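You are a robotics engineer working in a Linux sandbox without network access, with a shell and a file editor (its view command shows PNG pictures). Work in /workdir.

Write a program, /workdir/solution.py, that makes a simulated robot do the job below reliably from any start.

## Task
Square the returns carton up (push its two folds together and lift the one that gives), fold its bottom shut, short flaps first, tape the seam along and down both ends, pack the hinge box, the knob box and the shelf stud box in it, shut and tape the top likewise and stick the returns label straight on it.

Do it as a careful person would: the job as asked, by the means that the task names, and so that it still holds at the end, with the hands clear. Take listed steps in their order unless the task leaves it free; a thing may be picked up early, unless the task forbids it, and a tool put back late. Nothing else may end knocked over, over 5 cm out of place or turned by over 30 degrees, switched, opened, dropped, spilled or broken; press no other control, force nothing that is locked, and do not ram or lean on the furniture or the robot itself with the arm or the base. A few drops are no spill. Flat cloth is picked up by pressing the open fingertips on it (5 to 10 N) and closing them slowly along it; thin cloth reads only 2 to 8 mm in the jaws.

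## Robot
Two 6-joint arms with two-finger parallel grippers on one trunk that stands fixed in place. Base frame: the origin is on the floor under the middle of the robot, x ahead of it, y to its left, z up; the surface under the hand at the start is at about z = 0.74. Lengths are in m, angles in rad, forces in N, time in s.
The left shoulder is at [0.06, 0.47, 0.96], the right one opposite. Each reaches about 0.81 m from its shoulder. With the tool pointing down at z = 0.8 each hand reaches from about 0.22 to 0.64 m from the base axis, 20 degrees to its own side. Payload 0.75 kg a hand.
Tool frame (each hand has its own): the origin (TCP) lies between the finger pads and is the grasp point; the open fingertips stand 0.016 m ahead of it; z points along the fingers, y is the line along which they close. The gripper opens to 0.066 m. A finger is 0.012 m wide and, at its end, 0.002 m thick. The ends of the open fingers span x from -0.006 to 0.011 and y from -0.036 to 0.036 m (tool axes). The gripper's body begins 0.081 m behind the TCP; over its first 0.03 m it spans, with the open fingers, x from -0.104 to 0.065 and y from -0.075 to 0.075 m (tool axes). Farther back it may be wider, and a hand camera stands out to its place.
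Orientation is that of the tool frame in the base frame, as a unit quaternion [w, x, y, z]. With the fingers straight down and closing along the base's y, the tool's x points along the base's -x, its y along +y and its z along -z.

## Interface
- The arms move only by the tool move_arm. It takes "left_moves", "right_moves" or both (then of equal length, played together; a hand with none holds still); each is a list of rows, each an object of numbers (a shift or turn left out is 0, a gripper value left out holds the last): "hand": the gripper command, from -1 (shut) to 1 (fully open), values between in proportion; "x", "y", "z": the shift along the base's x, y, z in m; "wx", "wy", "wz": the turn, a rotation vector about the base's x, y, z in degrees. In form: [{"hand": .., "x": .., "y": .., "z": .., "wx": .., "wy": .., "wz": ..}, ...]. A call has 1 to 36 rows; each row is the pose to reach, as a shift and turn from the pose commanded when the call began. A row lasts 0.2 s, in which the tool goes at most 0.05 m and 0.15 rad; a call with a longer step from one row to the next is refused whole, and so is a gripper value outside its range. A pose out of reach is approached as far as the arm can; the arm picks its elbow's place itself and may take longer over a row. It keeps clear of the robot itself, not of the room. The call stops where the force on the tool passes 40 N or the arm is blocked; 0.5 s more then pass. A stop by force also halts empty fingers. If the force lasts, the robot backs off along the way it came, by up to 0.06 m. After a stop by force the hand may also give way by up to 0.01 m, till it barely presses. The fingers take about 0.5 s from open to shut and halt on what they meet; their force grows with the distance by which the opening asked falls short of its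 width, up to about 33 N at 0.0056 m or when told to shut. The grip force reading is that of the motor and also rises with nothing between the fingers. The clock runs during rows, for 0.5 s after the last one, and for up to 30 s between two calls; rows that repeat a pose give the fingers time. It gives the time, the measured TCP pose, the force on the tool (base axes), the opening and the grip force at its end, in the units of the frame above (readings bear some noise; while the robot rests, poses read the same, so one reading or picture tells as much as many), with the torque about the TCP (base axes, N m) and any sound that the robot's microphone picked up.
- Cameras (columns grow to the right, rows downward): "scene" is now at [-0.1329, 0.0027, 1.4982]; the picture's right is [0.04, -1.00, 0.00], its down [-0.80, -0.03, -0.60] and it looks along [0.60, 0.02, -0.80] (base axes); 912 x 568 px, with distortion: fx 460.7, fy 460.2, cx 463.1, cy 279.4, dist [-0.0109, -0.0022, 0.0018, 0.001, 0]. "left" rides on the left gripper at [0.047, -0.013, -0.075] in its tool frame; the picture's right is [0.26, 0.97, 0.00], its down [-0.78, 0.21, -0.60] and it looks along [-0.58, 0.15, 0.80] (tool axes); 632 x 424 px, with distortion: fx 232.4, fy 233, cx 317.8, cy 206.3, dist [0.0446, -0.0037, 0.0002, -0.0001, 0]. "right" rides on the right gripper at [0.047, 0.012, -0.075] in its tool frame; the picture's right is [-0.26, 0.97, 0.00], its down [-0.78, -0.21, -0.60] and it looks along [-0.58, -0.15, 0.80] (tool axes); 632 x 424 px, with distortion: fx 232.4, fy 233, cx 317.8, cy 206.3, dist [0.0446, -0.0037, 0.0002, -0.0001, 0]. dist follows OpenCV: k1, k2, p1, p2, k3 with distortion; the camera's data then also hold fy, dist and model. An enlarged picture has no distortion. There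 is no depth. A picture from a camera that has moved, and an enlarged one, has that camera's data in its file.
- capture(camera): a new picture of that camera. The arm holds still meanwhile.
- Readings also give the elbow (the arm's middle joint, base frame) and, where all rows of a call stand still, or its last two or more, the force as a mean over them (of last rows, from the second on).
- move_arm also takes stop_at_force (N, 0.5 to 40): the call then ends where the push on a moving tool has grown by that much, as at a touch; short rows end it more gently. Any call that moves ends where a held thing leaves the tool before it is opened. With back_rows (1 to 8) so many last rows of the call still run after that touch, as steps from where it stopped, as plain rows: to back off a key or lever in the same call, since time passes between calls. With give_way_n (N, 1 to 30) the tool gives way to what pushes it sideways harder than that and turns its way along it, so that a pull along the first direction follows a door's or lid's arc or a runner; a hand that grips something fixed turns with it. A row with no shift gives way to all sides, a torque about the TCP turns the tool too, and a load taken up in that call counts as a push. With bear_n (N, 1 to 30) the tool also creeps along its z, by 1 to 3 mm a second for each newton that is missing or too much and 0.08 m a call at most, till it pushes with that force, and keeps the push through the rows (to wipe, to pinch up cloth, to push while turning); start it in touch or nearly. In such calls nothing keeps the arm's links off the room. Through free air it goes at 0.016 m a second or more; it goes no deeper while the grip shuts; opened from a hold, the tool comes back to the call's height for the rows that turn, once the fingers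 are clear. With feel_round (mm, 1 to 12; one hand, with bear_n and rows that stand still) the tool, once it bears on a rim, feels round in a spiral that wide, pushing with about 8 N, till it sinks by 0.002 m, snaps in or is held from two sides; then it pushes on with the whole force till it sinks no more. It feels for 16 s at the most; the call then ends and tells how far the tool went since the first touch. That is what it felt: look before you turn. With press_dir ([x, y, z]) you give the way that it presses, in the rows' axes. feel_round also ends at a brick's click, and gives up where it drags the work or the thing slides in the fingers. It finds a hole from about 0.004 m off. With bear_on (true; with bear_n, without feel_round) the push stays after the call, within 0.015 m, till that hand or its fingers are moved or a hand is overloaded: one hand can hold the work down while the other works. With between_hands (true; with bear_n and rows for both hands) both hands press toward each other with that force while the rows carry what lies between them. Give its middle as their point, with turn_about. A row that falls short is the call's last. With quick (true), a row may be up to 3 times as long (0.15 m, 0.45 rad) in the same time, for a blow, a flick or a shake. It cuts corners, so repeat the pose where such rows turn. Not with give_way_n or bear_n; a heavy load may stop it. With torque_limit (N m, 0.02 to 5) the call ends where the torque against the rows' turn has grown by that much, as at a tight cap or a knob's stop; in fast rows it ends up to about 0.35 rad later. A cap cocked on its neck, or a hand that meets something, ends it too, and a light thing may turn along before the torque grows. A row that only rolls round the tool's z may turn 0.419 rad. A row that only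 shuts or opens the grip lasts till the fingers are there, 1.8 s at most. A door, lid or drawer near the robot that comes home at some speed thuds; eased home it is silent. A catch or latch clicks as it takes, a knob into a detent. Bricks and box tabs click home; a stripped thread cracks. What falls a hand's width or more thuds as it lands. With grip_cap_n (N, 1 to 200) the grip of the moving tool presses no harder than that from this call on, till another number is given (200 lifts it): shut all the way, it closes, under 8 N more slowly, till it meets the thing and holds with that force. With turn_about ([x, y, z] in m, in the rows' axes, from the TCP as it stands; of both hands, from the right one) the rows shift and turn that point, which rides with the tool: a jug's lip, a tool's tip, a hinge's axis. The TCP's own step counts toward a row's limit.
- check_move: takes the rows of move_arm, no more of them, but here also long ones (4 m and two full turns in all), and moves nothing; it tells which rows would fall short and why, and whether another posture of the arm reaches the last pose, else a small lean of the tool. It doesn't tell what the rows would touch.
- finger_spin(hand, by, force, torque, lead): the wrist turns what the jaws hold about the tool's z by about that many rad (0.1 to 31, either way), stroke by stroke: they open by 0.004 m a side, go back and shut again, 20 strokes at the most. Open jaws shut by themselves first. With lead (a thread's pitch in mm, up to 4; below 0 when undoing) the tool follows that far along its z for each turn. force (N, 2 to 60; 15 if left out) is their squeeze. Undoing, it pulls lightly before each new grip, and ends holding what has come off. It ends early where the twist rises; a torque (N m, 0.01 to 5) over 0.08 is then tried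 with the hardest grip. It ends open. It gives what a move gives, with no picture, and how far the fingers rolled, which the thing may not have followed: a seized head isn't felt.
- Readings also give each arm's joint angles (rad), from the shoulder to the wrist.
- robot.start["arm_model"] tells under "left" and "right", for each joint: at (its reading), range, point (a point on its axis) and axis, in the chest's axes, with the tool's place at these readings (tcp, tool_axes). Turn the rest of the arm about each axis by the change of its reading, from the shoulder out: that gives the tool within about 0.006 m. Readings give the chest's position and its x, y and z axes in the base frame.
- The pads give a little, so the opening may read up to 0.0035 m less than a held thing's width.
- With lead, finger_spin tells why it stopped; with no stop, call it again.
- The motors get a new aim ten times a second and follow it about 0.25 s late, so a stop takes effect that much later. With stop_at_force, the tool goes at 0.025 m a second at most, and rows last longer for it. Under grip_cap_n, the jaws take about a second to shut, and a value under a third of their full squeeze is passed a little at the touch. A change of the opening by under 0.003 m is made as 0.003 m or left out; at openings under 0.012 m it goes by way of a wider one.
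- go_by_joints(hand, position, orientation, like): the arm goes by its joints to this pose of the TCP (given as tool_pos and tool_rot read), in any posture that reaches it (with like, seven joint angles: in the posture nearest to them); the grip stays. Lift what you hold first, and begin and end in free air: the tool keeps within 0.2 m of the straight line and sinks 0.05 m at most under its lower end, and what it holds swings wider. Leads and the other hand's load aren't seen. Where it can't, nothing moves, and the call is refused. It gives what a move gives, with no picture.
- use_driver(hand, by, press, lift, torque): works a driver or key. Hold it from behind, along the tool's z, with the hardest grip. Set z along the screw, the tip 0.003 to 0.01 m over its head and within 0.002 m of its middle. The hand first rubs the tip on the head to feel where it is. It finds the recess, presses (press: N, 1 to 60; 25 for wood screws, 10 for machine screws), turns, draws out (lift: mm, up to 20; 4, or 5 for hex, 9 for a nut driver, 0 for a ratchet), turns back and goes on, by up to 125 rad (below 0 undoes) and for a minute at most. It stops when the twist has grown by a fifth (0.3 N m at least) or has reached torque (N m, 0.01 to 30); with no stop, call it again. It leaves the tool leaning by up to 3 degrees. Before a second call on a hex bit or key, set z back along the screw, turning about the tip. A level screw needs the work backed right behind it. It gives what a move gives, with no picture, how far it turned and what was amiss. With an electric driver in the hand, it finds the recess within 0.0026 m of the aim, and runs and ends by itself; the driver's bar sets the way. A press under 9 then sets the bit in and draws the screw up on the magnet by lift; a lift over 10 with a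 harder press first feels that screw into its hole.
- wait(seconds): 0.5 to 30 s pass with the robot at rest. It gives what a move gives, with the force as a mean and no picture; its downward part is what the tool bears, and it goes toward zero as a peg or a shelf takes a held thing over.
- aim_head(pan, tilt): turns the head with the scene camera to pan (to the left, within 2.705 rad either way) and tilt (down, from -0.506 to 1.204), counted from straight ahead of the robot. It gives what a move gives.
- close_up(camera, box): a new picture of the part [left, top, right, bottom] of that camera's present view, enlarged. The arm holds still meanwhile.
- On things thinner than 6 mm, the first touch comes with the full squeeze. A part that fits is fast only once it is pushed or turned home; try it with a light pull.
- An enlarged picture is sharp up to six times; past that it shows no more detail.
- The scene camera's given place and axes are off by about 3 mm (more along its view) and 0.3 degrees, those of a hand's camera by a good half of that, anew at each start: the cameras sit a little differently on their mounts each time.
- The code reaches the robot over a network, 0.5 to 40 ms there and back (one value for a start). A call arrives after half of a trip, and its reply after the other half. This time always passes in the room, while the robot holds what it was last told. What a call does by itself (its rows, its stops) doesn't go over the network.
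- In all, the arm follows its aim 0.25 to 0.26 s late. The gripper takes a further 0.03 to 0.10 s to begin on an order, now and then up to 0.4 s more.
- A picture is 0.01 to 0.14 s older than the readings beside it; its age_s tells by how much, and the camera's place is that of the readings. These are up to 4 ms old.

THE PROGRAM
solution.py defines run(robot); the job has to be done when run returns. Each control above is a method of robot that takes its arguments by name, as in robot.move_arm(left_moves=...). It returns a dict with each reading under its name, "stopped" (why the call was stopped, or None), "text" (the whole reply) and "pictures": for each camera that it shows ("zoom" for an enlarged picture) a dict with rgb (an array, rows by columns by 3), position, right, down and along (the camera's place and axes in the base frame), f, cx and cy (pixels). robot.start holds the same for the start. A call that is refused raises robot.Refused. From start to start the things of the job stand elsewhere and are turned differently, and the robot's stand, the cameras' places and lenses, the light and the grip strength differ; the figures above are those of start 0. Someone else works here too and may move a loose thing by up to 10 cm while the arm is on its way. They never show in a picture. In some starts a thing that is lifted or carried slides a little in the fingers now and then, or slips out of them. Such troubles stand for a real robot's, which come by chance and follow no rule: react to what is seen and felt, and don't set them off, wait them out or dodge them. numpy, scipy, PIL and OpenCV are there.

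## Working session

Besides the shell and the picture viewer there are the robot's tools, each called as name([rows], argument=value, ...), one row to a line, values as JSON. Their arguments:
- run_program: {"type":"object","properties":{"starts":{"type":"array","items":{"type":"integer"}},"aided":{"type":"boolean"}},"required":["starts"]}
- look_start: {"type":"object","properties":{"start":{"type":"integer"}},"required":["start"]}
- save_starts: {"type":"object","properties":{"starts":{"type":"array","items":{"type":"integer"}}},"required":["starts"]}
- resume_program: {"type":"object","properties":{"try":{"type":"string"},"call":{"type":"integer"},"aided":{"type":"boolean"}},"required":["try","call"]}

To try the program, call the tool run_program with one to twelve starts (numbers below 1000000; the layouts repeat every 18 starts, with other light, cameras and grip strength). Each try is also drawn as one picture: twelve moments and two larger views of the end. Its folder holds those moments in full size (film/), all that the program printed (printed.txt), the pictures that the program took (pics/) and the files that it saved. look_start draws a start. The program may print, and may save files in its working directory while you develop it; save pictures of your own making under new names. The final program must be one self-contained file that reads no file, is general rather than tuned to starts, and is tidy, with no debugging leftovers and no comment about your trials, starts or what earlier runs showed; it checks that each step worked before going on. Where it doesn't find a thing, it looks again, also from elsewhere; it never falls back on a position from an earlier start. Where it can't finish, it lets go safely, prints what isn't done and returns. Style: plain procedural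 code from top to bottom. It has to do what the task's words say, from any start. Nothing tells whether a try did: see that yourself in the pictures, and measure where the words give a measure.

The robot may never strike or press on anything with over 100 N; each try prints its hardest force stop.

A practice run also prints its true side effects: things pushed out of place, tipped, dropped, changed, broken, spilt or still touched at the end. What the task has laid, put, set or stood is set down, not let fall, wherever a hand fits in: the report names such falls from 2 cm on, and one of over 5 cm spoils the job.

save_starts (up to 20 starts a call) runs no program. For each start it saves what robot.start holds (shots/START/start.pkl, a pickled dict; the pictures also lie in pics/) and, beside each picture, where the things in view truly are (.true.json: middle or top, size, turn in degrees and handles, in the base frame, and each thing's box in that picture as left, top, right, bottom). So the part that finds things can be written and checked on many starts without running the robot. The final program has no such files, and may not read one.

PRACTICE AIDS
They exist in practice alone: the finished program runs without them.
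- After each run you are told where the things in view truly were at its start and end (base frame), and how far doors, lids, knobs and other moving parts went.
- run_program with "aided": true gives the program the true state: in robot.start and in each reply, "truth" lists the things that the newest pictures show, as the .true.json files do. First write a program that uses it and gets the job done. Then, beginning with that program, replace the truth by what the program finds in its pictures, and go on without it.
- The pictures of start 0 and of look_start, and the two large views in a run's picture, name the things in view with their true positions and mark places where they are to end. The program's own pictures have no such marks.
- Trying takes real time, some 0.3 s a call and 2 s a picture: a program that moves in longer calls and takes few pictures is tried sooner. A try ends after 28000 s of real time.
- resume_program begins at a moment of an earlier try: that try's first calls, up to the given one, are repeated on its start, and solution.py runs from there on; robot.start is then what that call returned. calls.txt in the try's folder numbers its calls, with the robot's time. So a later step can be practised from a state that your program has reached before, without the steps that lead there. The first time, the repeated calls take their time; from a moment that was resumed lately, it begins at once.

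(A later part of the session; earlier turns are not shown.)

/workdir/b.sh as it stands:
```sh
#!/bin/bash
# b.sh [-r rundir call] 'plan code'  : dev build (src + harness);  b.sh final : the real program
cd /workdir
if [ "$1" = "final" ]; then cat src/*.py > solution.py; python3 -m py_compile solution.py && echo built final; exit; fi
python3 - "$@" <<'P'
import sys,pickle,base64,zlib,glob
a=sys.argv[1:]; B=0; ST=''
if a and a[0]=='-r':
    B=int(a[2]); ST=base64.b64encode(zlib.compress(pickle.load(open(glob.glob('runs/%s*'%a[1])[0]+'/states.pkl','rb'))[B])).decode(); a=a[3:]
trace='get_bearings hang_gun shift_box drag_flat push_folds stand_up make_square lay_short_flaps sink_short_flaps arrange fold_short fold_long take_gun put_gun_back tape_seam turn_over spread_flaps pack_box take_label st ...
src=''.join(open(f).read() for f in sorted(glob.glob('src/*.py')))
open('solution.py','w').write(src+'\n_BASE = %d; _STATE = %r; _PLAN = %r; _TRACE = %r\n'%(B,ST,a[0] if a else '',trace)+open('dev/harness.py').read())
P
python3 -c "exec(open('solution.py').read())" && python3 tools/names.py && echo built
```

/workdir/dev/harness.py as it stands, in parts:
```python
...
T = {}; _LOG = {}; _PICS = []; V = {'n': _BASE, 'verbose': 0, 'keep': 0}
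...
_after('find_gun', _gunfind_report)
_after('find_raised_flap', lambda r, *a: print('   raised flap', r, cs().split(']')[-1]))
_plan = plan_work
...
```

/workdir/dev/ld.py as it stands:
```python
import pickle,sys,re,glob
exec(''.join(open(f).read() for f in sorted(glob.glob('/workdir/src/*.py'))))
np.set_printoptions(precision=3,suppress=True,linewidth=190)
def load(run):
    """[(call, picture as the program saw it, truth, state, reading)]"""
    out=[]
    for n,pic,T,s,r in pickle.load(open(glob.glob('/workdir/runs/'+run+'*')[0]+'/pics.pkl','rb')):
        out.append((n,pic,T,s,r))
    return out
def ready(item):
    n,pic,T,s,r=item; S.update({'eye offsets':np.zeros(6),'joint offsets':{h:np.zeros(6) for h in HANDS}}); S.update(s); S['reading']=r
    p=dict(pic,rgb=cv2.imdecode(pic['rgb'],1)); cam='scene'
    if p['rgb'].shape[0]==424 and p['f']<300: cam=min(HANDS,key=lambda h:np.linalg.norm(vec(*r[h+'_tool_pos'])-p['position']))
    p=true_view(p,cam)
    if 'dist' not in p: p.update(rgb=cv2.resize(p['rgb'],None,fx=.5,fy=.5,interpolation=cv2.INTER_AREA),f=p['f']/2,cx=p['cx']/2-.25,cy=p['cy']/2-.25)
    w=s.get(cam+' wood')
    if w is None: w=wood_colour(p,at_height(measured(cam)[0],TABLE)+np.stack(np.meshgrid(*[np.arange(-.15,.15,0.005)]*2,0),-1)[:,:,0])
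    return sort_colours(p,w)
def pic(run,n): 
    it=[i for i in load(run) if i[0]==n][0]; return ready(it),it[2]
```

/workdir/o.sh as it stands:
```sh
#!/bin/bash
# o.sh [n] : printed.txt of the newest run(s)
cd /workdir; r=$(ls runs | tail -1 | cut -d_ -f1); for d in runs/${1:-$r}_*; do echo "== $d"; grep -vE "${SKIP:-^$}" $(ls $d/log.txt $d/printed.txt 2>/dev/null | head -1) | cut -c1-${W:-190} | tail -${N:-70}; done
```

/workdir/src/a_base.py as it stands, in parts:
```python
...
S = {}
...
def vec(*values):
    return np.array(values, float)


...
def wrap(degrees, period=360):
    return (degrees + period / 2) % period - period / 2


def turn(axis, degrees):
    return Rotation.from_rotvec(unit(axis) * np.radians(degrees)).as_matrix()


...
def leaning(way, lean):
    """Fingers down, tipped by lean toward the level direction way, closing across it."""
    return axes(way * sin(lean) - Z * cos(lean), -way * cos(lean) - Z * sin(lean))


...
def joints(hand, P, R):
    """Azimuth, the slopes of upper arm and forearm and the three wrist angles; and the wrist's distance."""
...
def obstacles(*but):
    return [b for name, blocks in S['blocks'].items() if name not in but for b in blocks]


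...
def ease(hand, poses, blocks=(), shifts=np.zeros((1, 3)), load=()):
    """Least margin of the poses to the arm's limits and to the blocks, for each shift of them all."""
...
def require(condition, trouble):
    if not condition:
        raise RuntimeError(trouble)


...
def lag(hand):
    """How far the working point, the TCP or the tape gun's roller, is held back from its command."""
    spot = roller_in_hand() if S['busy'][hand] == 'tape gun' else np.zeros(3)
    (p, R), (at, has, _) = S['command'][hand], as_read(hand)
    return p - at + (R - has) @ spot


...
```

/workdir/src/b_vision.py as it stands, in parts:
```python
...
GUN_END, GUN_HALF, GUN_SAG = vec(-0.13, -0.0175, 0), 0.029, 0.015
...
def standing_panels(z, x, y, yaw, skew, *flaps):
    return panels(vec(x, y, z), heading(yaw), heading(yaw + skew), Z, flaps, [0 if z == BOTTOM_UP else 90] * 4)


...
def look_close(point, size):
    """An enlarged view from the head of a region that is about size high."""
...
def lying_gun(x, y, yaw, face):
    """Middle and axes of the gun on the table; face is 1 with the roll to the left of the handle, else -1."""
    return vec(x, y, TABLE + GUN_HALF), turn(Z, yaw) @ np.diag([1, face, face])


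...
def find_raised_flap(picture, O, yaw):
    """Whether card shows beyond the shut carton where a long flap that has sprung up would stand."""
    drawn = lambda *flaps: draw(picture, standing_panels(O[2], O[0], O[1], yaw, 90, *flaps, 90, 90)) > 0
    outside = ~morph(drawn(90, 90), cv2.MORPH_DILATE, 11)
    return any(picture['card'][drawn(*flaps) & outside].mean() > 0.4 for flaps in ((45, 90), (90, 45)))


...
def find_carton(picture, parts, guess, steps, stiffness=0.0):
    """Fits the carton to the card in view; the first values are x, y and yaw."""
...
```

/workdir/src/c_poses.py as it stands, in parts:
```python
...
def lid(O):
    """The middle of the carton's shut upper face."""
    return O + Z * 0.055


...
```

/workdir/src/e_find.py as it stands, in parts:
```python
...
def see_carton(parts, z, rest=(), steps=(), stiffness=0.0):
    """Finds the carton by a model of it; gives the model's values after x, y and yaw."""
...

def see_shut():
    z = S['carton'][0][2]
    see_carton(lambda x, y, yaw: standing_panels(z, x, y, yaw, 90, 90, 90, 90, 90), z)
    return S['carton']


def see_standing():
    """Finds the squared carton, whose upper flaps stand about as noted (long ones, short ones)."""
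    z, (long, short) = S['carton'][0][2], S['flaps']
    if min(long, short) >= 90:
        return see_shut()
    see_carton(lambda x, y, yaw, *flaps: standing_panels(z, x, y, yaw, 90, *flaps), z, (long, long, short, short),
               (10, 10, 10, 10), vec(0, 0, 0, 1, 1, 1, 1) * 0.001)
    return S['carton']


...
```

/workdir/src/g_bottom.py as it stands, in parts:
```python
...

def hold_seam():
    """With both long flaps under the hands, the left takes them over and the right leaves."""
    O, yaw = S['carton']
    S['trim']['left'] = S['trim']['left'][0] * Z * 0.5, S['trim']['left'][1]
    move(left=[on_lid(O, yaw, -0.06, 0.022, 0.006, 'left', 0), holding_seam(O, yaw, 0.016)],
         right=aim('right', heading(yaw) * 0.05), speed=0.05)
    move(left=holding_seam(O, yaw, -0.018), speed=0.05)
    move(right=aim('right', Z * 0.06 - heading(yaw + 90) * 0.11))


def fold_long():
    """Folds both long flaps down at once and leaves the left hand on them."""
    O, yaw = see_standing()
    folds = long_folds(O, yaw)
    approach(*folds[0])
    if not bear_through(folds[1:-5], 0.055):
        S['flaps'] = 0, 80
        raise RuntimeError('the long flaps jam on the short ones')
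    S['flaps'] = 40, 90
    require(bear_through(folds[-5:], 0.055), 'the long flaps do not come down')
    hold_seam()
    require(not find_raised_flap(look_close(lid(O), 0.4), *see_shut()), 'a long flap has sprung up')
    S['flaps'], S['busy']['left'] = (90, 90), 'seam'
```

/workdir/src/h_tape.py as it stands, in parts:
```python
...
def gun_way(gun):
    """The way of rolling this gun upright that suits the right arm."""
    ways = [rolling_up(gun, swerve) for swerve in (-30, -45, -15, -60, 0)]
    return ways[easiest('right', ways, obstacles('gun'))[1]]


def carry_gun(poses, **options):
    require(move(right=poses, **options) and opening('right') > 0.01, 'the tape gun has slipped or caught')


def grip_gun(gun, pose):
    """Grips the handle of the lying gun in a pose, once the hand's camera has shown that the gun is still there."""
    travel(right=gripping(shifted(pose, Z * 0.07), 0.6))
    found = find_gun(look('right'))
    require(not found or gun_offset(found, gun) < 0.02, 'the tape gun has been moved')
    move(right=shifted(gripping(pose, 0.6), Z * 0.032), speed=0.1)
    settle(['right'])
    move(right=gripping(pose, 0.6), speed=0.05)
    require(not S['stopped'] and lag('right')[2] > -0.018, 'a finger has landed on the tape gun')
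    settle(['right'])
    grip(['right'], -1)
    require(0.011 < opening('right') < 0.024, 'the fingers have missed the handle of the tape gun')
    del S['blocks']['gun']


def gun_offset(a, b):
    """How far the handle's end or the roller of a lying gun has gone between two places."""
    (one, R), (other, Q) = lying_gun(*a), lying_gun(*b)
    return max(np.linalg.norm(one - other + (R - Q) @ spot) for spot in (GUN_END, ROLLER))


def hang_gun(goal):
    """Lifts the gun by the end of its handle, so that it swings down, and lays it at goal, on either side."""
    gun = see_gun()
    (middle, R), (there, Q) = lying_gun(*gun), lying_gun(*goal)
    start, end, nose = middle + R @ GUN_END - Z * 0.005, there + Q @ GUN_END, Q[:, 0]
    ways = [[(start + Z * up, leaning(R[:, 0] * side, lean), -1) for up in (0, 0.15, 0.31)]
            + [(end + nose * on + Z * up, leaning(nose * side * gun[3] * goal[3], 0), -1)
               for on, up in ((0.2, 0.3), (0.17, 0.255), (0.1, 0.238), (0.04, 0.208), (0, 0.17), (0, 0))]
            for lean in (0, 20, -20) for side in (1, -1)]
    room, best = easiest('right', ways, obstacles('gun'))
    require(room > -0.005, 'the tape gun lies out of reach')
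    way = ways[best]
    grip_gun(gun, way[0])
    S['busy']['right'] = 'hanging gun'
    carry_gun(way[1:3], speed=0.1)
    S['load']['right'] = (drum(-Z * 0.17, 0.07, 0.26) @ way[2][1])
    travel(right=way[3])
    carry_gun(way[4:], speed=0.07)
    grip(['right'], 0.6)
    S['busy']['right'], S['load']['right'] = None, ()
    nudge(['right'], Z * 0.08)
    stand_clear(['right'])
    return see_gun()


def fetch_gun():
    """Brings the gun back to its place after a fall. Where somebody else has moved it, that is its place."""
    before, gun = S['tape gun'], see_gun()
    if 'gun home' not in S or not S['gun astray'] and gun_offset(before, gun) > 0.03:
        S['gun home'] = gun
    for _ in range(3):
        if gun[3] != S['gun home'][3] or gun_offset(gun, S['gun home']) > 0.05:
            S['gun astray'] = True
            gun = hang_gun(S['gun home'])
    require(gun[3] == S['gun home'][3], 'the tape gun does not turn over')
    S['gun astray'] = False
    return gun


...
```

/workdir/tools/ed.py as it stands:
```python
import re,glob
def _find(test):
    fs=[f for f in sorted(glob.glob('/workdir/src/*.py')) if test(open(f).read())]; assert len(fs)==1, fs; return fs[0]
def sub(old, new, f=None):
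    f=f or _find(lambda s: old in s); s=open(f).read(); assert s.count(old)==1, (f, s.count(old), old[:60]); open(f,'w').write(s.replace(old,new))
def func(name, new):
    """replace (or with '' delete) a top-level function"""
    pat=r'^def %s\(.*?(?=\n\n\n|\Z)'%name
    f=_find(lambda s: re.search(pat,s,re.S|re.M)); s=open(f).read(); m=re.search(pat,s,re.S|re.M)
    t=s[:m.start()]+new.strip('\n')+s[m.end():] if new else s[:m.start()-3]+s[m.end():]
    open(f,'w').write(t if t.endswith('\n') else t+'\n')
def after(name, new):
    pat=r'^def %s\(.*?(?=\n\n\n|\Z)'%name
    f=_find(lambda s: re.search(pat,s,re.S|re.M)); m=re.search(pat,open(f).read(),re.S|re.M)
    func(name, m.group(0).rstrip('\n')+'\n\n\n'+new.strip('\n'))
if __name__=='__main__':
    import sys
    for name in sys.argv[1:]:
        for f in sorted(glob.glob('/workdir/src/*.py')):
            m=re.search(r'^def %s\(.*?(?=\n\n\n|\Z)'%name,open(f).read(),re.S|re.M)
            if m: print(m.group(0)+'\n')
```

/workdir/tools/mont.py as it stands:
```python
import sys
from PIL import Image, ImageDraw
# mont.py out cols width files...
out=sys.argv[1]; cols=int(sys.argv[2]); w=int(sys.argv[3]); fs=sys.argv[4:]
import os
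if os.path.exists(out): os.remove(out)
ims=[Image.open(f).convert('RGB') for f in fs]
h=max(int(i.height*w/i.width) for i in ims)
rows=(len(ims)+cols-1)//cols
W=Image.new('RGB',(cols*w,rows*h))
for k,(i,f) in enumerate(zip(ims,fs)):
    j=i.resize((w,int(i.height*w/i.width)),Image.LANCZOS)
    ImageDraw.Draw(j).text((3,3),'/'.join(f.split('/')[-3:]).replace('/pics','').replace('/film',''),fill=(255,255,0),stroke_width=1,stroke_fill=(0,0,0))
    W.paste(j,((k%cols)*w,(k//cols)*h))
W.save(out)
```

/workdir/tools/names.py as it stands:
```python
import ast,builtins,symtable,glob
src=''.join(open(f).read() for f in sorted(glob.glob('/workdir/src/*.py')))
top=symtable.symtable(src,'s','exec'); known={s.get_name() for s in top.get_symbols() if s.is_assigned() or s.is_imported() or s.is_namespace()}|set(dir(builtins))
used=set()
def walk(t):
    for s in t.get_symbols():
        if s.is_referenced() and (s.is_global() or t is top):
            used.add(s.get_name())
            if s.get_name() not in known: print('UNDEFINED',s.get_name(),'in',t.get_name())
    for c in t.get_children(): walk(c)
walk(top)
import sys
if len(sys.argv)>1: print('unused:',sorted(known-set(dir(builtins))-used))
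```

run_program(starts=[2,4], aided=true)

```text
start 2: the program ran to its end; ended at 60 s after 59 calls; force stops 0; side effects: none; picture: runs/101_start2/film.png
truly, at the start (base frame, m): returns carton middle [0.482, -0.081, 0.742], turned -95.0 degrees; hinge box middle [0.424, 0.277, 0.759], turned 153.0 degrees; returns carton inside top [0.437, -0.078, 0.818], turned -95.0 degrees; knob box middle [0.405, 0.121, 0.759], turned -10.0 degrees; shelf stud box middle [0.553, 0.091, 0.754], turned 23.0 degrees; returns label middle [0.602, 0.258, 0.815], turned -66.0 degrees; returns carton back bottom flap middle [0.381, -0.223, 0.751], turned to 0.0 degrees (shut 90.0, open 0.0); returns carton front bottom flap middle [0.393, -0.074, 0.742], turned to 0.0 degrees (shut 90.0, open 0.0); returns carton left bottom flap middle [0.4, -0.039, 0.748], turned to 0.0 degrees (shut 90.0, open 0.0); returns carton back wall middle [0.469, -0.231, 0.751], turned to 178.0 degrees (shut 90.0, open 0.0); returns carton left wall middle [0.485, -0.046, 0.748], turned to 2.0 degrees (shut 90.0, open 0.0); label feeder middle [0.626, 0.268, 0.777], turned -66.0 degrees; returns carton back top flap middle [0.558, -0.238, 0.751], turned to 0.0 degrees (shut 90.0, open 0.0); returns carton left top flap middle [0.569, -0.053, 0.748], turned to 0.0 degrees (shut 90.0, open 0.0); returns carton front top flap middle [0.57, -0.088, 0.742], turned to 0.0 degrees (shut 90.0, open 0.0)
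truly, at the end (base frame, m): returns carton middle [0.482, -0.081, 0.742], turned -95.0 degrees; hinge box middle [0.424, 0.277, 0.759], turned 153.0 degrees; returns carton inside top [0.437, -0.078, 0.818], turned -95.0 degrees; knob box middle [0.405, 0.121, 0.759], turned -10.0 degrees; shelf stud box middle [0.553, 0.091, 0.754], turned 23.0 degrees; returns label middle [0.602, 0.258, 0.815], turned -66.0 degrees; blue tape gun middle [0.493, -0.453, 0.769], turned 4.0 degrees
truly, parts that move: returns carton back bottom flap turns from 90 (shut) to 0 (open) degrees: 0 at the start, 0 to 0 on the way, 0 at the end; returns carton front bottom flap turns from 90 (shut) to 0 (open) degrees: 0 at the start, 0 to 0 on the way, 0 at the end; returns carton left bottom flap turns from 90 (shut) to 0 (open) degrees: 0 at the start, 0 to 0 on the way, 0 at the end; returns carton back wall turns from 90 (shut) to 0 (open) degrees: 178 at the start, 178 to 178 on the way, 178 at the end; returns carton left wall turns from 90 (shut) to 0 (open) degrees: 2 at the start, 2 to 2 on the way, 2 at the end; returns carton back top flap turns from 90 (shut) to 0 (open) degrees: 0 at the start, 0 to 0 on the way, 0 at the end; returns carton left top flap turns from 90 (shut) to 0 (open) degrees: 0 at the start, 0 to 0 on the way, 0 at the end; returns carton front top flap turns from 90 (shut) to 0 (open) degrees: 0 at the start, 0 to 0 on the way, 0 at the end
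    raise RuntimeError(trouble)
RuntimeError: the tape gun lies out of reach

start 4: the program ran to its end; ended at 60 s after 59 calls; force stops 0; side effects: none; picture: runs/101_start4/film.png
truly, at the start (base frame, m): hinge box middle [0.503, 0.21, 0.759], turned -86.0 degrees; returns carton inside top [0.389, -0.153, 0.818], turned -91.0 degrees; knob box middle [0.385, 0.104, 0.759], turned 10.0 degrees; shelf stud box middle [0.616, 0.061, 0.754], turned -178.0 degrees; returns label middle [0.605, 0.189, 0.815], turned -106.0 degrees; returns carton left bottom flap middle [0.349, -0.117, 0.748], turned to 0.0 degrees (shut 90.0, open 0.0); returns carton front bottom flap middle [0.345, -0.152, 0.742], turned to 0.0 degrees (shut 90.0, open 0.0); returns carton left wall middle [0.434, -0.118, 0.748], turned to 2.0 degrees (shut 90.0, open 0.0); returns carton back bottom flap middle [0.343, -0.302, 0.751], turned to 0.0 degrees (shut 90.0, open 0.0); returns carton left top flap middle [0.519, -0.12, 0.748], turned to 0.0 degrees (shut 90.0, open 0.0); returns carton front top flap middle [0.523, -0.155, 0.742], turned to 0.0 degrees (shut 90.0, open 0.0); returns carton back wall middle [0.432, -0.303, 0.751], turned to 178.0 degrees (shut 90.0, open 0.0); returns carton back top flap middle [0.52, -0.305, 0.751], turned to 0.0 degrees (shut 90.0, open 0.0)
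truly, at the end (base frame, m): hinge box middle [0.503, 0.21, 0.759], turned -86.0 degrees; returns carton inside top [0.389, -0.153, 0.818], turned -91.0 degrees; knob box middle [0.385, 0.104, 0.759], turned 10.0 degrees; shelf stud box middle [0.616, 0.061, 0.754], turned -178.0 degrees; returns label middle [0.605, 0.189, 0.815], turned -106.0 degrees; blue tape gun middle [0.516, -0.514, 0.769], turned 7.0 degrees; returns carton right wall middle [0.431, -0.339, 0.744], turned to 2.0 degrees (shut 90.0, open 0.0); returns carton back bottom flap middle [0.343, -0.302, 0.751], turned to 0.0 degrees (shut 90.0, open 0.0)
truly, parts that move: returns carton left bottom flap turns from 90 (shut) to 0 (open) degrees: 0 at the start, 0 to 0 on the way, 0 at the end; returns carton front bottom flap turns from 90 (shut) to 0 (open) degrees: 0 at the start, 0 to 0 on the way, 0 at the end; returns carton left wall turns from 90 (shut) to 0 (open) degrees: 2 at the start, 2 to 2 on the way, 2 at the end; returns carton back bottom flap turns from 90 (shut) to 0 (open) degrees: 0 at the start, 0 to 0 on the way, 0 at the end; returns carton left top flap turns from 90 (shut) to 0 (open) degrees: 0 at the start, 0 to 0 on the way, 0 at the end; returns carton front top flap turns from 90 (shut) to 0 (open) degrees: 0 at the start, 0 to 0 on the way, 0 at the end; returns carton back wall turns from 90 (shut) to 0 (open) degrees: 178 at the start, 178 to 178 on the way, 178 at the end; returns carton back top flap turns from 90 (shut) to 0 (open) degrees: 0 at the start, 0 to 0 on the way, 0 at the end
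    raise RuntimeError(trouble)
RuntimeError: the tape gun lies out of reach
```

```bash
cd /workdir && N=16 SKIP='^  File|^    [a-z]' ./o.sh; python3 - <<'P'
exec(open('/workdir/dev/ld.py').read())
import pickle
st=pickle.load(open('runs/101_start2/states.pkl','rb')); S.update(pickle.loads(st[max(st)]))
gun=S['tape gun']; goal=(*gun[:3],-1); print(gun, S['blocks']['leaflet'])
(middle, R), (there, Q) = lying_gun(*gun), lying_gun(*goal)
start, end, nose = middle + R @ GUN_END - Z * 0.005, there + Q @ GUN_END, Q[:, 0]
for side in (1,-1):
  way=[(start + Z * up, leaning(R[:, 0] * side, 0), -1) for up in (0, 0.15, 0.31)] + [(end + nose * on + Z * up, leaning(nose * side * gun[3] * goal[3], 0), -1) for on, up in ((0.2, 0.3), (0.17, 0.255), (0.1, 0.238), (0.04, 0.208), (0, 0.17), (0, 0))]
  print([round(ease('right',[p],obstacles('gun'))[0],3) for p in way]); print([joints('right',*p[:2])[0][3:] for p in way[::4]])
P
```

```text
== runs/101_start2
   calibration eye [-3.  1.  3.] [-0.1 -0.3 -0. ] [-0.3  0.2 -0.2  1.1  1.7  1.5] [-0.3 -0.1 -0.2  0.5  1.7 -1.5]
   label [0.601 0.258] 25 err [-1. -0.] 0.5
   gun [ 0.493 -0.451] 4 err [-0.  2.] 0.3 1
   hinge box #51 [0.425 0.278] -28 err [1. 1.] -1.0
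   knob box #52 [0.405 0.122] -8 err [-0.  1.] 1.9
   shelf stud box #53 [0.554 0.091] 22 err [1. 0.] -1.2
   carton #55 [ 0.473 -0.152] -94.7 [] m0.95   
   carton #56 [ 0.473 -0.155] -94.5 [] m0.95   
MARK 56 get_bearings t=56 real=64  
   gun [ 0.493 -0.451] 4 err [0. 2.] 0.4 1
   gun [ 0.493 -0.451] 4 err [0. 2.] 0.3 1
    ~~~~~~~^^^^^^^^^^^^^^^^^^^^^^^^^^^^^^^^^^^^^^^^^^^^^^^^^
RuntimeError: the tape gun lies out of reach

   at error #58 l[0.286 0.624 1.033] lag[-5  1 -3] F[2 1 1] o66 r[ 0.283 -0.624  1.035] lag[-2 -1 -5] F[ 3 -2  2] o66
MARK 58 error t=56 real=67  
== runs/101_start4
   calibration eye [  1.   3. -14.] [-0.2 -0.  -0.2] [ 0.6  0.1 -0.4 -1.3  3.4  3.1] [-0.1  0.2  0.3 -0.3  0.7  2. ]
   label [0.601 0.188] -16 err [-4. -1.] 0.3
   gun [ 0.518 -0.514] 7 err [ 2. -0.] -0.3 1
   hinge box #51 [0.5   0.209] -85 err [-3. -1.] 1.2
   knob box #52 [0.382 0.102] 10 err [-3. -2.] -0.0
   shelf stud box #53 [0.614 0.06 ] 2 err [-2. -1.] 0.4
   carton #55 [ 0.429 -0.234] -90.5 [] m0.94   
   carton #56 [ 0.428 -0.235] -90.5 [] m0.94   
MARK 56 get_bearings t=56 real=66  
   gun [ 0.519 -0.514] 7 err [ 3. -0.] -0.4 1
   gun [ 0.518 -0.514] 7 err [ 2. -0.] -0.2 1
    ~~~~~~~^^^^^^^^^^^^^^^^^^^^^^^^^^^^^^^^^^^^^^^^^^^^^^^^^
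RuntimeError: the tape gun lies out of reach

   at error #58 l[0.284 0.628 1.033] lag[-3 -3 -3] F[3 1 1] o66 r[ 0.285 -0.623  1.033] lag[-4 -2 -3] F[ 2 -1  0] o66
MARK 58 error t=56 real=69  
(np.float64(0.4932842208888011), np.float64(-0.45069934525981825), np.float64(4.291827628645753), 1) [array([  0.823,  -0.204, -10.73 ,   0.1  ,   0.22 ,   0.8  ]), array([  0.843,  -0.207, -10.73 ,   0.1  ,   0.22 ,   0.87 ]), array([  0.868,  -0.212, -10.73 ,   0.1  ,   0.22 ,   0.94 ]), array([  0.892,  -0.217, -10.73 ,   0.1  ,   0.22 ,   1.01 ])]
[np.float64(0.04), np.float64(0.04), np.float64(0.04), np.float64(-0.02), np.float64(-0.02), np.float64(-0.02), np.float64(-0.019), np.float64(-0.019), np.float64(-0.019)]
[array([ 0.   ,  0.524, -0.101]), array([ 0.   ,  1.612, -3.132]), array([ 0.   ,  0.538, -3.127])]
[np.float64(-0.006), np.float64(-0.006), np.float64(-0.006), np.float64(0.01), np.float64(0.04), np.float64(0.04), np.float64(0.04), np.float64(0.04), np.float64(0.04)]
[array([0.   , 0.524, 3.041]), array([0.   , 1.612, 0.009]), array([0.   , 0.538, 0.014])]
```

```bash
cd /workdir && PYTHONPATH=tools python3 - <<'P'
from ed import *
func('gun_offset','''def same_lie(a, b, shift, turned):
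    """Whether the gun lies on the same side in both places, and no more than this shifted and turned."""
    return a[3] == b[3] and np.hypot(a[0] - b[0], a[1] - b[1]) < shift and abs(wrap(a[2] - b[2])) < turned
''')
sub("gun_offset(found, gun) < 0.02","same_lie(found, gun, 0.02, 9)")
sub("gun_offset(before, gun) > 0.03","not same_lie(before, gun, 0.02, 9)")
sub("if gun[3] != S['gun home'][3] or gun_offset(gun, S['gun home']) > 0.05:","if not same_lie(gun, S['gun home'], 0.03, 24):")
sub('''    (middle, R), (there, Q) = lying_gun(*gun), lying_gun(*goal)
    start, end, nose = middle + R @ GUN_END - Z * 0.005, there + Q @ GUN_END, Q[:, 0]
    ways = [[(start + Z * up, leaning(R[:, 0] * side, lean), -1) for up in (0, 0.15, 0.31)]
            + [(end + nose * on + Z * up, leaning(nose * side * gun[3] * goal[3], 0), -1)
               for on, up in ((0.2, 0.3), (0.17, 0.255), (0.1, 0.238), (0.04, 0.208), (0, 0.17), (0, 0))]
            for lean in (0, 20, -20) for side in (1, -1)]
''','''    ways = [hanging(gun, (goal[0], goal[1], goal[2] + askew, goal[3]), side, lean)
            for askew in (0, 16, -16) for lean in (0, 20, -20) for side in (1, -1)]
''')
after('rolling_up','''def hanging(gun, goal, side, lean):
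    """The right hand lifts the gun by its handle's end, sets it on its nose and lays it down at goal."""
    (middle, R), (there, Q) = lying_gun(*gun), lying_gun(*goal)
    return ([(middle + R @ GUN_END + Z * up, leaning(R[:, 0] * side, lean), -1) for up in (-0.005, 0.15, 0.31)]
            + [(there + Q @ (GUN_END + X * on) + Z * up, leaning(Q[:, 0] * side * gun[3] * goal[3], 0), -1)
               for on, up in ((0.2, 0.3), (0.17, 0.255), (0.1, 0.238), (0.04, 0.208), (0, 0.17), (0, 0))])
''')
func('find_raised_flap','')
sub('''    require(not find_raised_flap(look_close(lid(O), 0.4), *see_shut()), 'a long flap has sprung up')
''','''    require(not flap_raised(), 'a long flap has sprung up')
''')
after('hold_seam','''def flap_raised():
    """Whether the carton looks more as if a long flap had sprung up than as if it were shut."""
    (O, yaw), picture = S['carton'], look_close(lid(S['carton'][0]), 0.46)
    shut, *raised = [find_carton(picture, lambda x, y, yaw: standing_panels(O[2], x, y, yaw, 90, *flaps, 90, 90),
                                 (O[0], O[1], yaw), (0.01, 0.01, 4))[1] for flaps in ((90, 90), (40, 90), (90, 40))]
    return max(raised) > shut + 0.012
''')
sub('''    S['flaps'], S['busy']['left'] = (90, 90), 'seam'
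''','''    S['flaps'], S['busy']['left'] = (90, 90), 'seam'
    see_standing()
''')
func('see_shut','')
sub('''        return see_shut()
    see_carton(lambda x, y, yaw, *flaps: standing_panels(z, x, y, yaw, 90, *flaps), z, (long, long, short, short),
               (10, 10, 10, 10), vec(0, 0, 0, 1, 1, 1, 1) * 0.001)''','''        see_carton(lambda x, y, yaw: standing_panels(z, x, y, yaw, 90, 90, 90, 90, 90), z)
    else:
        see_carton(lambda x, y, yaw, *flaps: standing_panels(z, x, y, yaw, 90, *flaps), z, (long, long, short, short),
                   (10, 10, 10, 10), vec(0, 0, 0, 1, 1, 1, 1) * 0.001)''')
sub("shut, *raised = [","shut, *sprung = [")
sub("max(raised) > shut","max(sprung) > shut")
P
sed -i "s/_after('find_raised_flap'/_after('flap_raised'/" dev/harness.py
./b.sh -r 101_start2 58 'V["keep"]=1
home=S["gun home"]
V["verbose"]=1
hang_gun((*home[:3],-1)); peek(0.5,vec(*home[:2],TABLE))
V["verbose"]=0
S["gun astray"]=True
fetch_gun(); take_gun(); put_gun_back()'
```

```text
built
```

resume_program(try="101_start2", call=58, aided=true)

```text
start 2: the program ran to its end; ended at 83 s after 13 calls; force stops 1, the hardest at 46 N; side effects: rt gun is still touched; picture: runs/102_start2/film.png
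truly, at the start (base frame, m): returns carton middle [0.482, -0.081, 0.742], turned -95.0 degrees; hinge box middle [0.424, 0.277, 0.759], turned 153.0 degrees; returns carton inside top [0.437, -0.078, 0.818], turned -95.0 degrees; knob box middle [0.405, 0.121, 0.759], turned -10.0 degrees; shelf stud box middle [0.553, 0.091, 0.754], turned 23.0 degrees; returns label middle [0.602, 0.258, 0.815], turned -66.0 degrees; returns carton back bottom flap middle [0.381, -0.223, 0.751], turned to 0.0 degrees (shut 90.0, open 0.0); returns carton front bottom flap middle [0.393, -0.074, 0.742], turned to 0.0 degrees (shut 90.0, open 0.0); returns carton left bottom flap middle [0.4, -0.039, 0.748], turned to 0.0 degrees (shut 90.0, open 0.0); returns carton back wall middle [0.469, -0.231, 0.751], turned to 178.0 degrees (shut 90.0, open 0.0); returns carton left wall middle [0.485, -0.046, 0.748], turned to 2.0 degrees (shut 90.0, open 0.0); label feeder middle [0.626, 0.268, 0.777], turned -66.0 degrees; returns carton back top flap middle [0.558, -0.238, 0.751], turned to 0.0 degrees (shut 90.0, open 0.0); returns carton left top flap middle [0.569, -0.053, 0.748], turned to 0.0 degrees (shut 90.0, open 0.0); returns carton front top flap middle [0.57, -0.088, 0.742], turned to 0.0 degrees (shut 90.0, open 0.0)
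truly, at the end (base frame, m): returns carton middle [0.505, -0.071, 0.742], turned -108.0 degrees; hinge box middle [0.424, 0.277, 0.759], turned 153.0 degrees; returns carton inside top [0.463, -0.058, 0.818], turned -108.0 degrees; knob box middle [0.405, 0.121, 0.759], turned -10.0 degrees; shelf stud box middle [0.553, 0.091, 0.754], turned 23.0 degrees; returns label middle [0.602, 0.258, 0.815], turned -66.0 degrees; blue tape gun middle [0.34, -0.417, 0.827], turned 113.0 degrees; returns carton right wall middle [0.449, -0.248, 0.744], turned to 2.0 degrees (shut 90.0, open 0.0); returns carton right bottom flap middle [0.368, -0.222, 0.744], turned to -0.0 degrees (shut 90.0, open 0.0); returns carton back wall middle [0.46, -0.214, 0.751], turned to 178.0 degrees (shut 90.0, open 0.0); returns carton back top flap middle [0.544, -0.241, 0.751], turned to 0.0 degrees (shut 90.0, open 0.0); returns carton back bottom flap middle [0.375, -0.187, 0.751], turned to 0.1 degrees (shut 90.0, open 0.0)
truly, parts that move: returns carton back bottom flap turns from 90 (shut) to 0 (open) degrees: 0 at the start, 0 to 0.1 on the way, 0.1 at the end; returns carton front bottom flap turns from 90 (shut) to 0 (open) degrees: 0 at the start, 0 to 0 on the way, 0 at the end; returns carton left bottom flap turns from 90 (shut) to 0 (open) degrees: 0 at the start, 0 to 0 on the way, 0 at the end; returns carton back wall turns from 90 (shut) to 0 (open) degrees: 178 at the start, 178 to 178 on the way, 178 at the end; returns carton left wall turns from 90 (shut) to 0 (open) degrees: 2 at the start, 2 to 2 on the way, 2 at the end; returns carton back top flap turns from 90 (shut) to 0 (open) degrees: 0 at the start, 0 to 0 on the way, 0 at the end; returns carton left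 top flap turns from 90 (shut) to 0 (open) degrees: 0 at the start, 0 to 0 on the way, 0 at the end; returns carton front top flap turns from 90 (shut) to 0 (open) degrees: 0 at the start, 0 to 0 on the way, 0 at the end
   STOP #70 stopped in row 25 (right hand): the force on the tool passed its limit at 46 N (the readings are from after the stop); the commanded pose 
    raise RuntimeError(trouble)
RuntimeError: the tape gun has slipped or caught
```

```bash
cd /workdir && N=36 SKIP='^  File|^    [a-z]' ./o.sh | sed 's/l\[.*o66 r/r/'
```

```text
== runs/102_start2
   gun [ 0.493 -0.451] 4 err [0. 2.] 0.2 1
    #61 r[ 0.364 -0.478  0.835] lag[ 0  2 -9] F[1 0 2] o53
   gun by hand [ 0.49  -0.454] 4 err [-3. -1.] 0.4
    #63 r[ 0.363 -0.476  0.798] lag[  2   1 -11] F[1 0 2] o53
    #64 r[ 0.363 -0.477  0.764] lag[ 1  1 -9] F[1 0 2] o53
    #65 r[ 0.363 -0.477  0.764] lag[ 2  1 -9] F[1 0 5] o22
    #66 r[ 0.363 -0.476  1.064] lag[1 0 7] F[-1  0 -6] o22
    #68 r[ 0.556 -0.408  1.057] lag[-5  0 17] F[ 7  2 -2] o22
    #69 r[ 0.554 -0.408  1.066] lag[-6 -1 19] F[ 5  1 -3] o22
   STOP #70 stopped in row 25 (right hand): the force on the tool passed its limit at 46 N (the readings are from after the stop); the commanded pose is now the measured one
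    #70 r[ 0.374 -0.483  0.934] lag[0 0 0] F[-1 -1  6] o53
    ~~~~~~~~~^^^^^^^^^^^^^^^^^^^^^
    ~~~~~~~^^^^^^^^^^^^^^^^^^^^^^^^^^^^^^^^^^^^^^^^^^^^^^^^^^^^^^^^^^^^^^^^^^^^^^^^^^^^^^^^^^^^^^^^^^^^^^^^
RuntimeError: the tape gun has slipped or caught

   at error #70 r[ 0.374 -0.483  0.934] lag[0 0 0] F[-1 -1  6] o53
MARK 70 error t=83 real=24 O[ 0.482 -0.142  0.746] y-107.5 t[ 1.  -0.3 -0. ] th2.0 
```

```bash
cd /workdir && ls runs/102_start2/film; python3 tools/mont.py m.png 3 1500 runs/102_start2/film/*0[5-9]*.png runs/102_start2/film/*1[0-2]*.png 2>&1 | tail -2
```

```text
00_0s.png
01_5s.png
02_13s.png
03_26s.png
04_34s.png
05_41s.png
06_51s.png
07_56s.png
08_62s.png
09_76s.png
10_83s.png
11_83s.png
```

View /workdir/runs/102_start2/film.png

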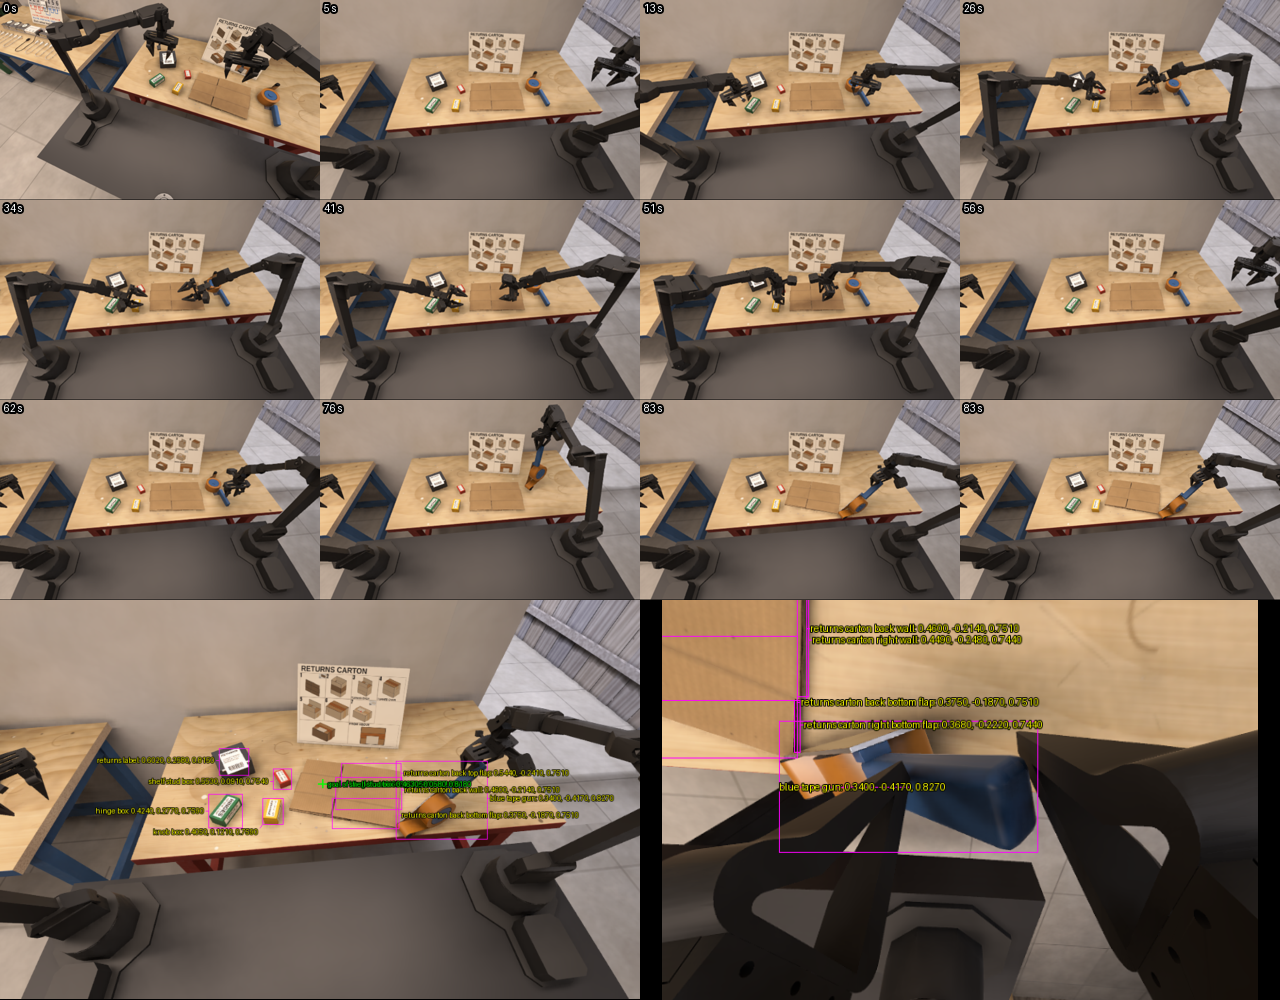

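```bash
cd /workdir && PYTHONPATH=tools python3 - <<'P'
from ed import *
func('hanging','''def hanging(gun, goal, side, lean):
    """The right hand lifts the gun by its handle's end, and lowers it at goal so that its nose trails and it lies down."""
    (middle, R), (there, Q) = lying_gun(*gun), lying_gun(*goal)
    down = leaning(Q[:, 0] * side * gun[3] * goal[3], 0)
    return ([(middle + R @ GUN_END + Z * up, leaning(R[:, 0] * side, lean), -1) for up in (-0.005, 0.15, 0.31)]
            + [(there + Q @ (GUN_END + X * on) + Z * up, turn(np.cross(Q[:, 0], Z), tilt) @ down, -1) for on, up, tilt in (
                (0.2, 0.3, 0), (0.2, 0.29, 40), (0.13, 0.262, 40), (0.06, 0.24, 40), (-0.02, 0.19, 35), (-0.02, 0.12, 20), (0, 0, 0))])
''')
sub('''    carry_gun(way[4:], speed=0.07)
''','''    for pose in way[4:]:
        carry_gun(pose, speed=0.07)
        require(lag('right')[2] > -0.02, 'the tape gun does not lie down')
''')
P
cat >> dev/harness.py <<'P'
def gunpose(*a):
    g = T.get('blue tape gun'); g and print('      gun', g['centre'], g['yaw'], g['tilt'])
P
./b.sh -r 101_start2 58 'V["keep"]=1
home=S["gun home"]
V["verbose"]=1; _after("carry_gun",gunpose)
hang_gun((*home[:3],-1)); peek(0.5,vec(*home[:2],TABLE))
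S["gun astray"]=True
fetch_gun(); V["verbose"]=0; take_gun(); put_gun_back()'
```

```text
built
```

resume_program(try="101_start2", call=58, aided=true)

```text
start 2: the program ran to its end; ended at 102 s after 32 calls; force stops 0; side effects: none; picture: runs/103_start2/film.png
truly, at the start (base frame, m): returns carton middle [0.482, -0.081, 0.742], turned -95.0 degrees; hinge box middle [0.424, 0.277, 0.759], turned 153.0 degrees; returns carton inside top [0.437, -0.078, 0.818], turned -95.0 degrees; knob box middle [0.405, 0.121, 0.759], turned -10.0 degrees; shelf stud box middle [0.553, 0.091, 0.754], turned 23.0 degrees; returns label middle [0.602, 0.258, 0.815], turned -66.0 degrees; returns carton back bottom flap middle [0.381, -0.223, 0.751], turned to 0.0 degrees (shut 90.0, open 0.0); returns carton front bottom flap middle [0.393, -0.074, 0.742], turned to 0.0 degrees (shut 90.0, open 0.0); returns carton left bottom flap middle [0.4, -0.039, 0.748], turned to 0.0 degrees (shut 90.0, open 0.0); returns carton back wall middle [0.469, -0.231, 0.751], turned to 178.0 degrees (shut 90.0, open 0.0); returns carton left wall middle [0.485, -0.046, 0.748], turned to 2.0 degrees (shut 90.0, open 0.0); label feeder middle [0.626, 0.268, 0.777], turned -66.0 degrees; returns carton back top flap middle [0.558, -0.238, 0.751], turned to 0.0 degrees (shut 90.0, open 0.0); returns carton left top flap middle [0.569, -0.053, 0.748], turned to 0.0 degrees (shut 90.0, open 0.0); returns carton front top flap middle [0.57, -0.088, 0.742], turned to 0.0 degrees (shut 90.0, open 0.0)
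truly, at the end (base frame, m): hinge box middle [0.424, 0.277, 0.759], turned 153.0 degrees; returns carton inside top [0.437, -0.078, 0.818], turned -95.0 degrees; knob box middle [0.405, 0.121, 0.759], turned -10.0 degrees; shelf stud box middle [0.553, 0.091, 0.754], turned 23.0 degrees; returns label middle [0.602, 0.258, 0.815], turned -66.0 degrees; blue tape gun middle [0.484, -0.453, 0.767], turned 20.0 degrees
truly, parts that move: returns carton back bottom flap turns from 90 (shut) to 0 (open) degrees: 0 at the start, 0 to 0 on the way, 0 at the end; returns carton front bottom flap turns from 90 (shut) to 0 (open) degrees: 0 at the start, 0 to 0 on the way, 0 at the end; returns carton left bottom flap turns from 90 (shut) to 0 (open) degrees: 0 at the start, 0 to 0 on the way, 0 at the end; returns carton back wall turns from 90 (shut) to 0 (open) degrees: 178 at the start, 178 to 178 on the way, 178 at the end; returns carton left wall turns from 90 (shut) to 0 (open) degrees: 2 at the start, 2 to 2 on the way, 2 at the end; returns carton back top flap turns from 90 (shut) to 0 (open) degrees: 0 at the start, 0 to 0 on the way, 0 at the end; returns carton left top flap turns from 90 (shut) to 0 (open) degrees: 0 at the start, 0 to 0 on the way, 0 at the end; returns carton front top flap turns from 90 (shut) to 0 (open) degrees: 0 at the start, 0 to 0 on the way, 0 at the end
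gun: TypeError("gunpose() got an unexpected keyword argument 'speed'"))
   (monitor carry_gun: TypeError("gunpose() got an unexpected keyword argument 'speed'"))
   (monitor carry_gun: TypeError("gunpose() got an unexpected keyword argument 'speed'"))
   (monitor carry_gun: TypeError("gunpose() got an unexpected keyword argument 'speed'"))
   (monitor carry_gun: TypeError("gunpose() got an unexpected keyword argument 'speed'"))
   (monitor carry_gun: TypeError("gunpose() got an unexpected keyword argument 'speed'"))
   (monitor carry_gun: TypeError("gunpose() got an unexpected keyword argument 'speed'"))
    raise RuntimeError('I cannot find ' + what)
RuntimeError: I cannot find the tape gun
```

```bash
cd /workdir && N=70 SKIP='^  File|^    [a-z~]' ./o.sh | sed 's/l\[.*o66 r/r/' | tail -n +7
```

```text
    #65 r[ 0.363 -0.477  0.764] lag[ 2  1 -9] F[ 0 -1  4] o22
    #66 r[ 0.363 -0.476  1.063] lag[2 0 7] F[-1  0 -6] o22
   (monitor carry_gun: TypeError("gunpose() got an unexpected keyword argument 'speed'"))
    #68 r[ 0.557 -0.407  1.057] lag[-6 -1 16] F[10  1 -1] o22
    #69 r[ 0.553 -0.407  1.067] lag[-6 -4 18] F[9 2 0] o22
    #70 r[ 0.547 -0.408  1.059] lag[ 0 -3 16] F[ 6  0 -3] o22
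   (monitor carry_gun: TypeError("gunpose() got an unexpected keyword argument 'speed'"))
    #71 r[ 0.48  -0.434  1.037] lag[ 2 -1 10] F[ 5  1 -3] o22
   (monitor carry_gun: TypeError("gunpose() got an unexpected keyword argument 'speed'"))
    #72 r[ 0.417 -0.459  1.025] lag[-1 -1  0] F[4 1 1] o22
   (monitor carry_gun: TypeError("gunpose() got an unexpected keyword argument 'speed'"))
    #73 r[ 0.341 -0.487  0.98 ] lag[ 0  0 -5] F[3 0 0] o22
   (monitor carry_gun: TypeError("gunpose() got an unexpected keyword argument 'speed'"))
    #74 r[ 0.339 -0.487  0.911] lag[ 2  0 -6] F[-1 -1  1] o22
   (monitor carry_gun: TypeError("gunpose() got an unexpected keyword argument 'speed'"))
    #75 r[ 0.352 -0.482  0.791] lag[ 8  2 -6] F[-5  0  2] o22
   (monitor carry_gun: TypeError("gunpose() got an unexpected keyword argument 'speed'"))
    #76 r[ 0.352 -0.482  0.791] lag[ 8  2 -6] F[ 1 -1  0] o53
    #77 r[ 0.353 -0.482  0.864] lag[7 1 1] F[ 0  0 -2] o53
RuntimeError: I cannot find the tape gun

   at error #89 r[ 0.283 -0.623  1.029] lag[-1 -2  1] F[ 0  0 -1] o66
MARK 89 error t=102 real=37  
```

```bash
cd /workdir && sed -i 's/^def gunpose(\*a):/def gunpose(*a, **k):/' dev/harness.py && python3 - <<'P'
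exec(open('/workdir/dev/ld.py').read())
L=load('103_start2'); print([(i[0],round(i[1]['f'])) for i in L])
ims=[]
for it in (L[0],[i for i in L if i[0]>77][0]):
    p=ready(it); print(it[2].get('blue tape gun')); im=p['rgb'][...,::-1].copy(); m=im.copy(); m[p['blue']]=(255,0,0); m[p['orange']]=(0,100,255); m[p['dark']]=(0,255,0); ims.append(np.hstack([im,m]))
h=ready(L[2]); print(L[2][0])
cv2.imwrite('m.png',np.vstack(ims))
P
```

```text
[(59, 1838), (62, 232), (79, 1848), (80, 385), (83, 385), (85, 385), (87, 385), (89, 385)]
{'name': 'blue tape gun', 'centre': [0.493, -0.453, 0.769], 'size': [0.307, 0.125, 0.058], 'yaw': 4.0, 'tilt': 0, 'foot_top_z': [0.74, 0.798], 'handles': [[0.401, -0.477, 0.769]]}
{'name': 'blue tape gun', 'centre': [0.484, -0.453, 0.767], 'size': [0.307, 0.125, 0.058], 'yaw': 20.0, 'tilt': 176, 'foot_top_z': [0.727, 0.808], 'handles': [[0.391, -0.469, 0.761]]}
79
```

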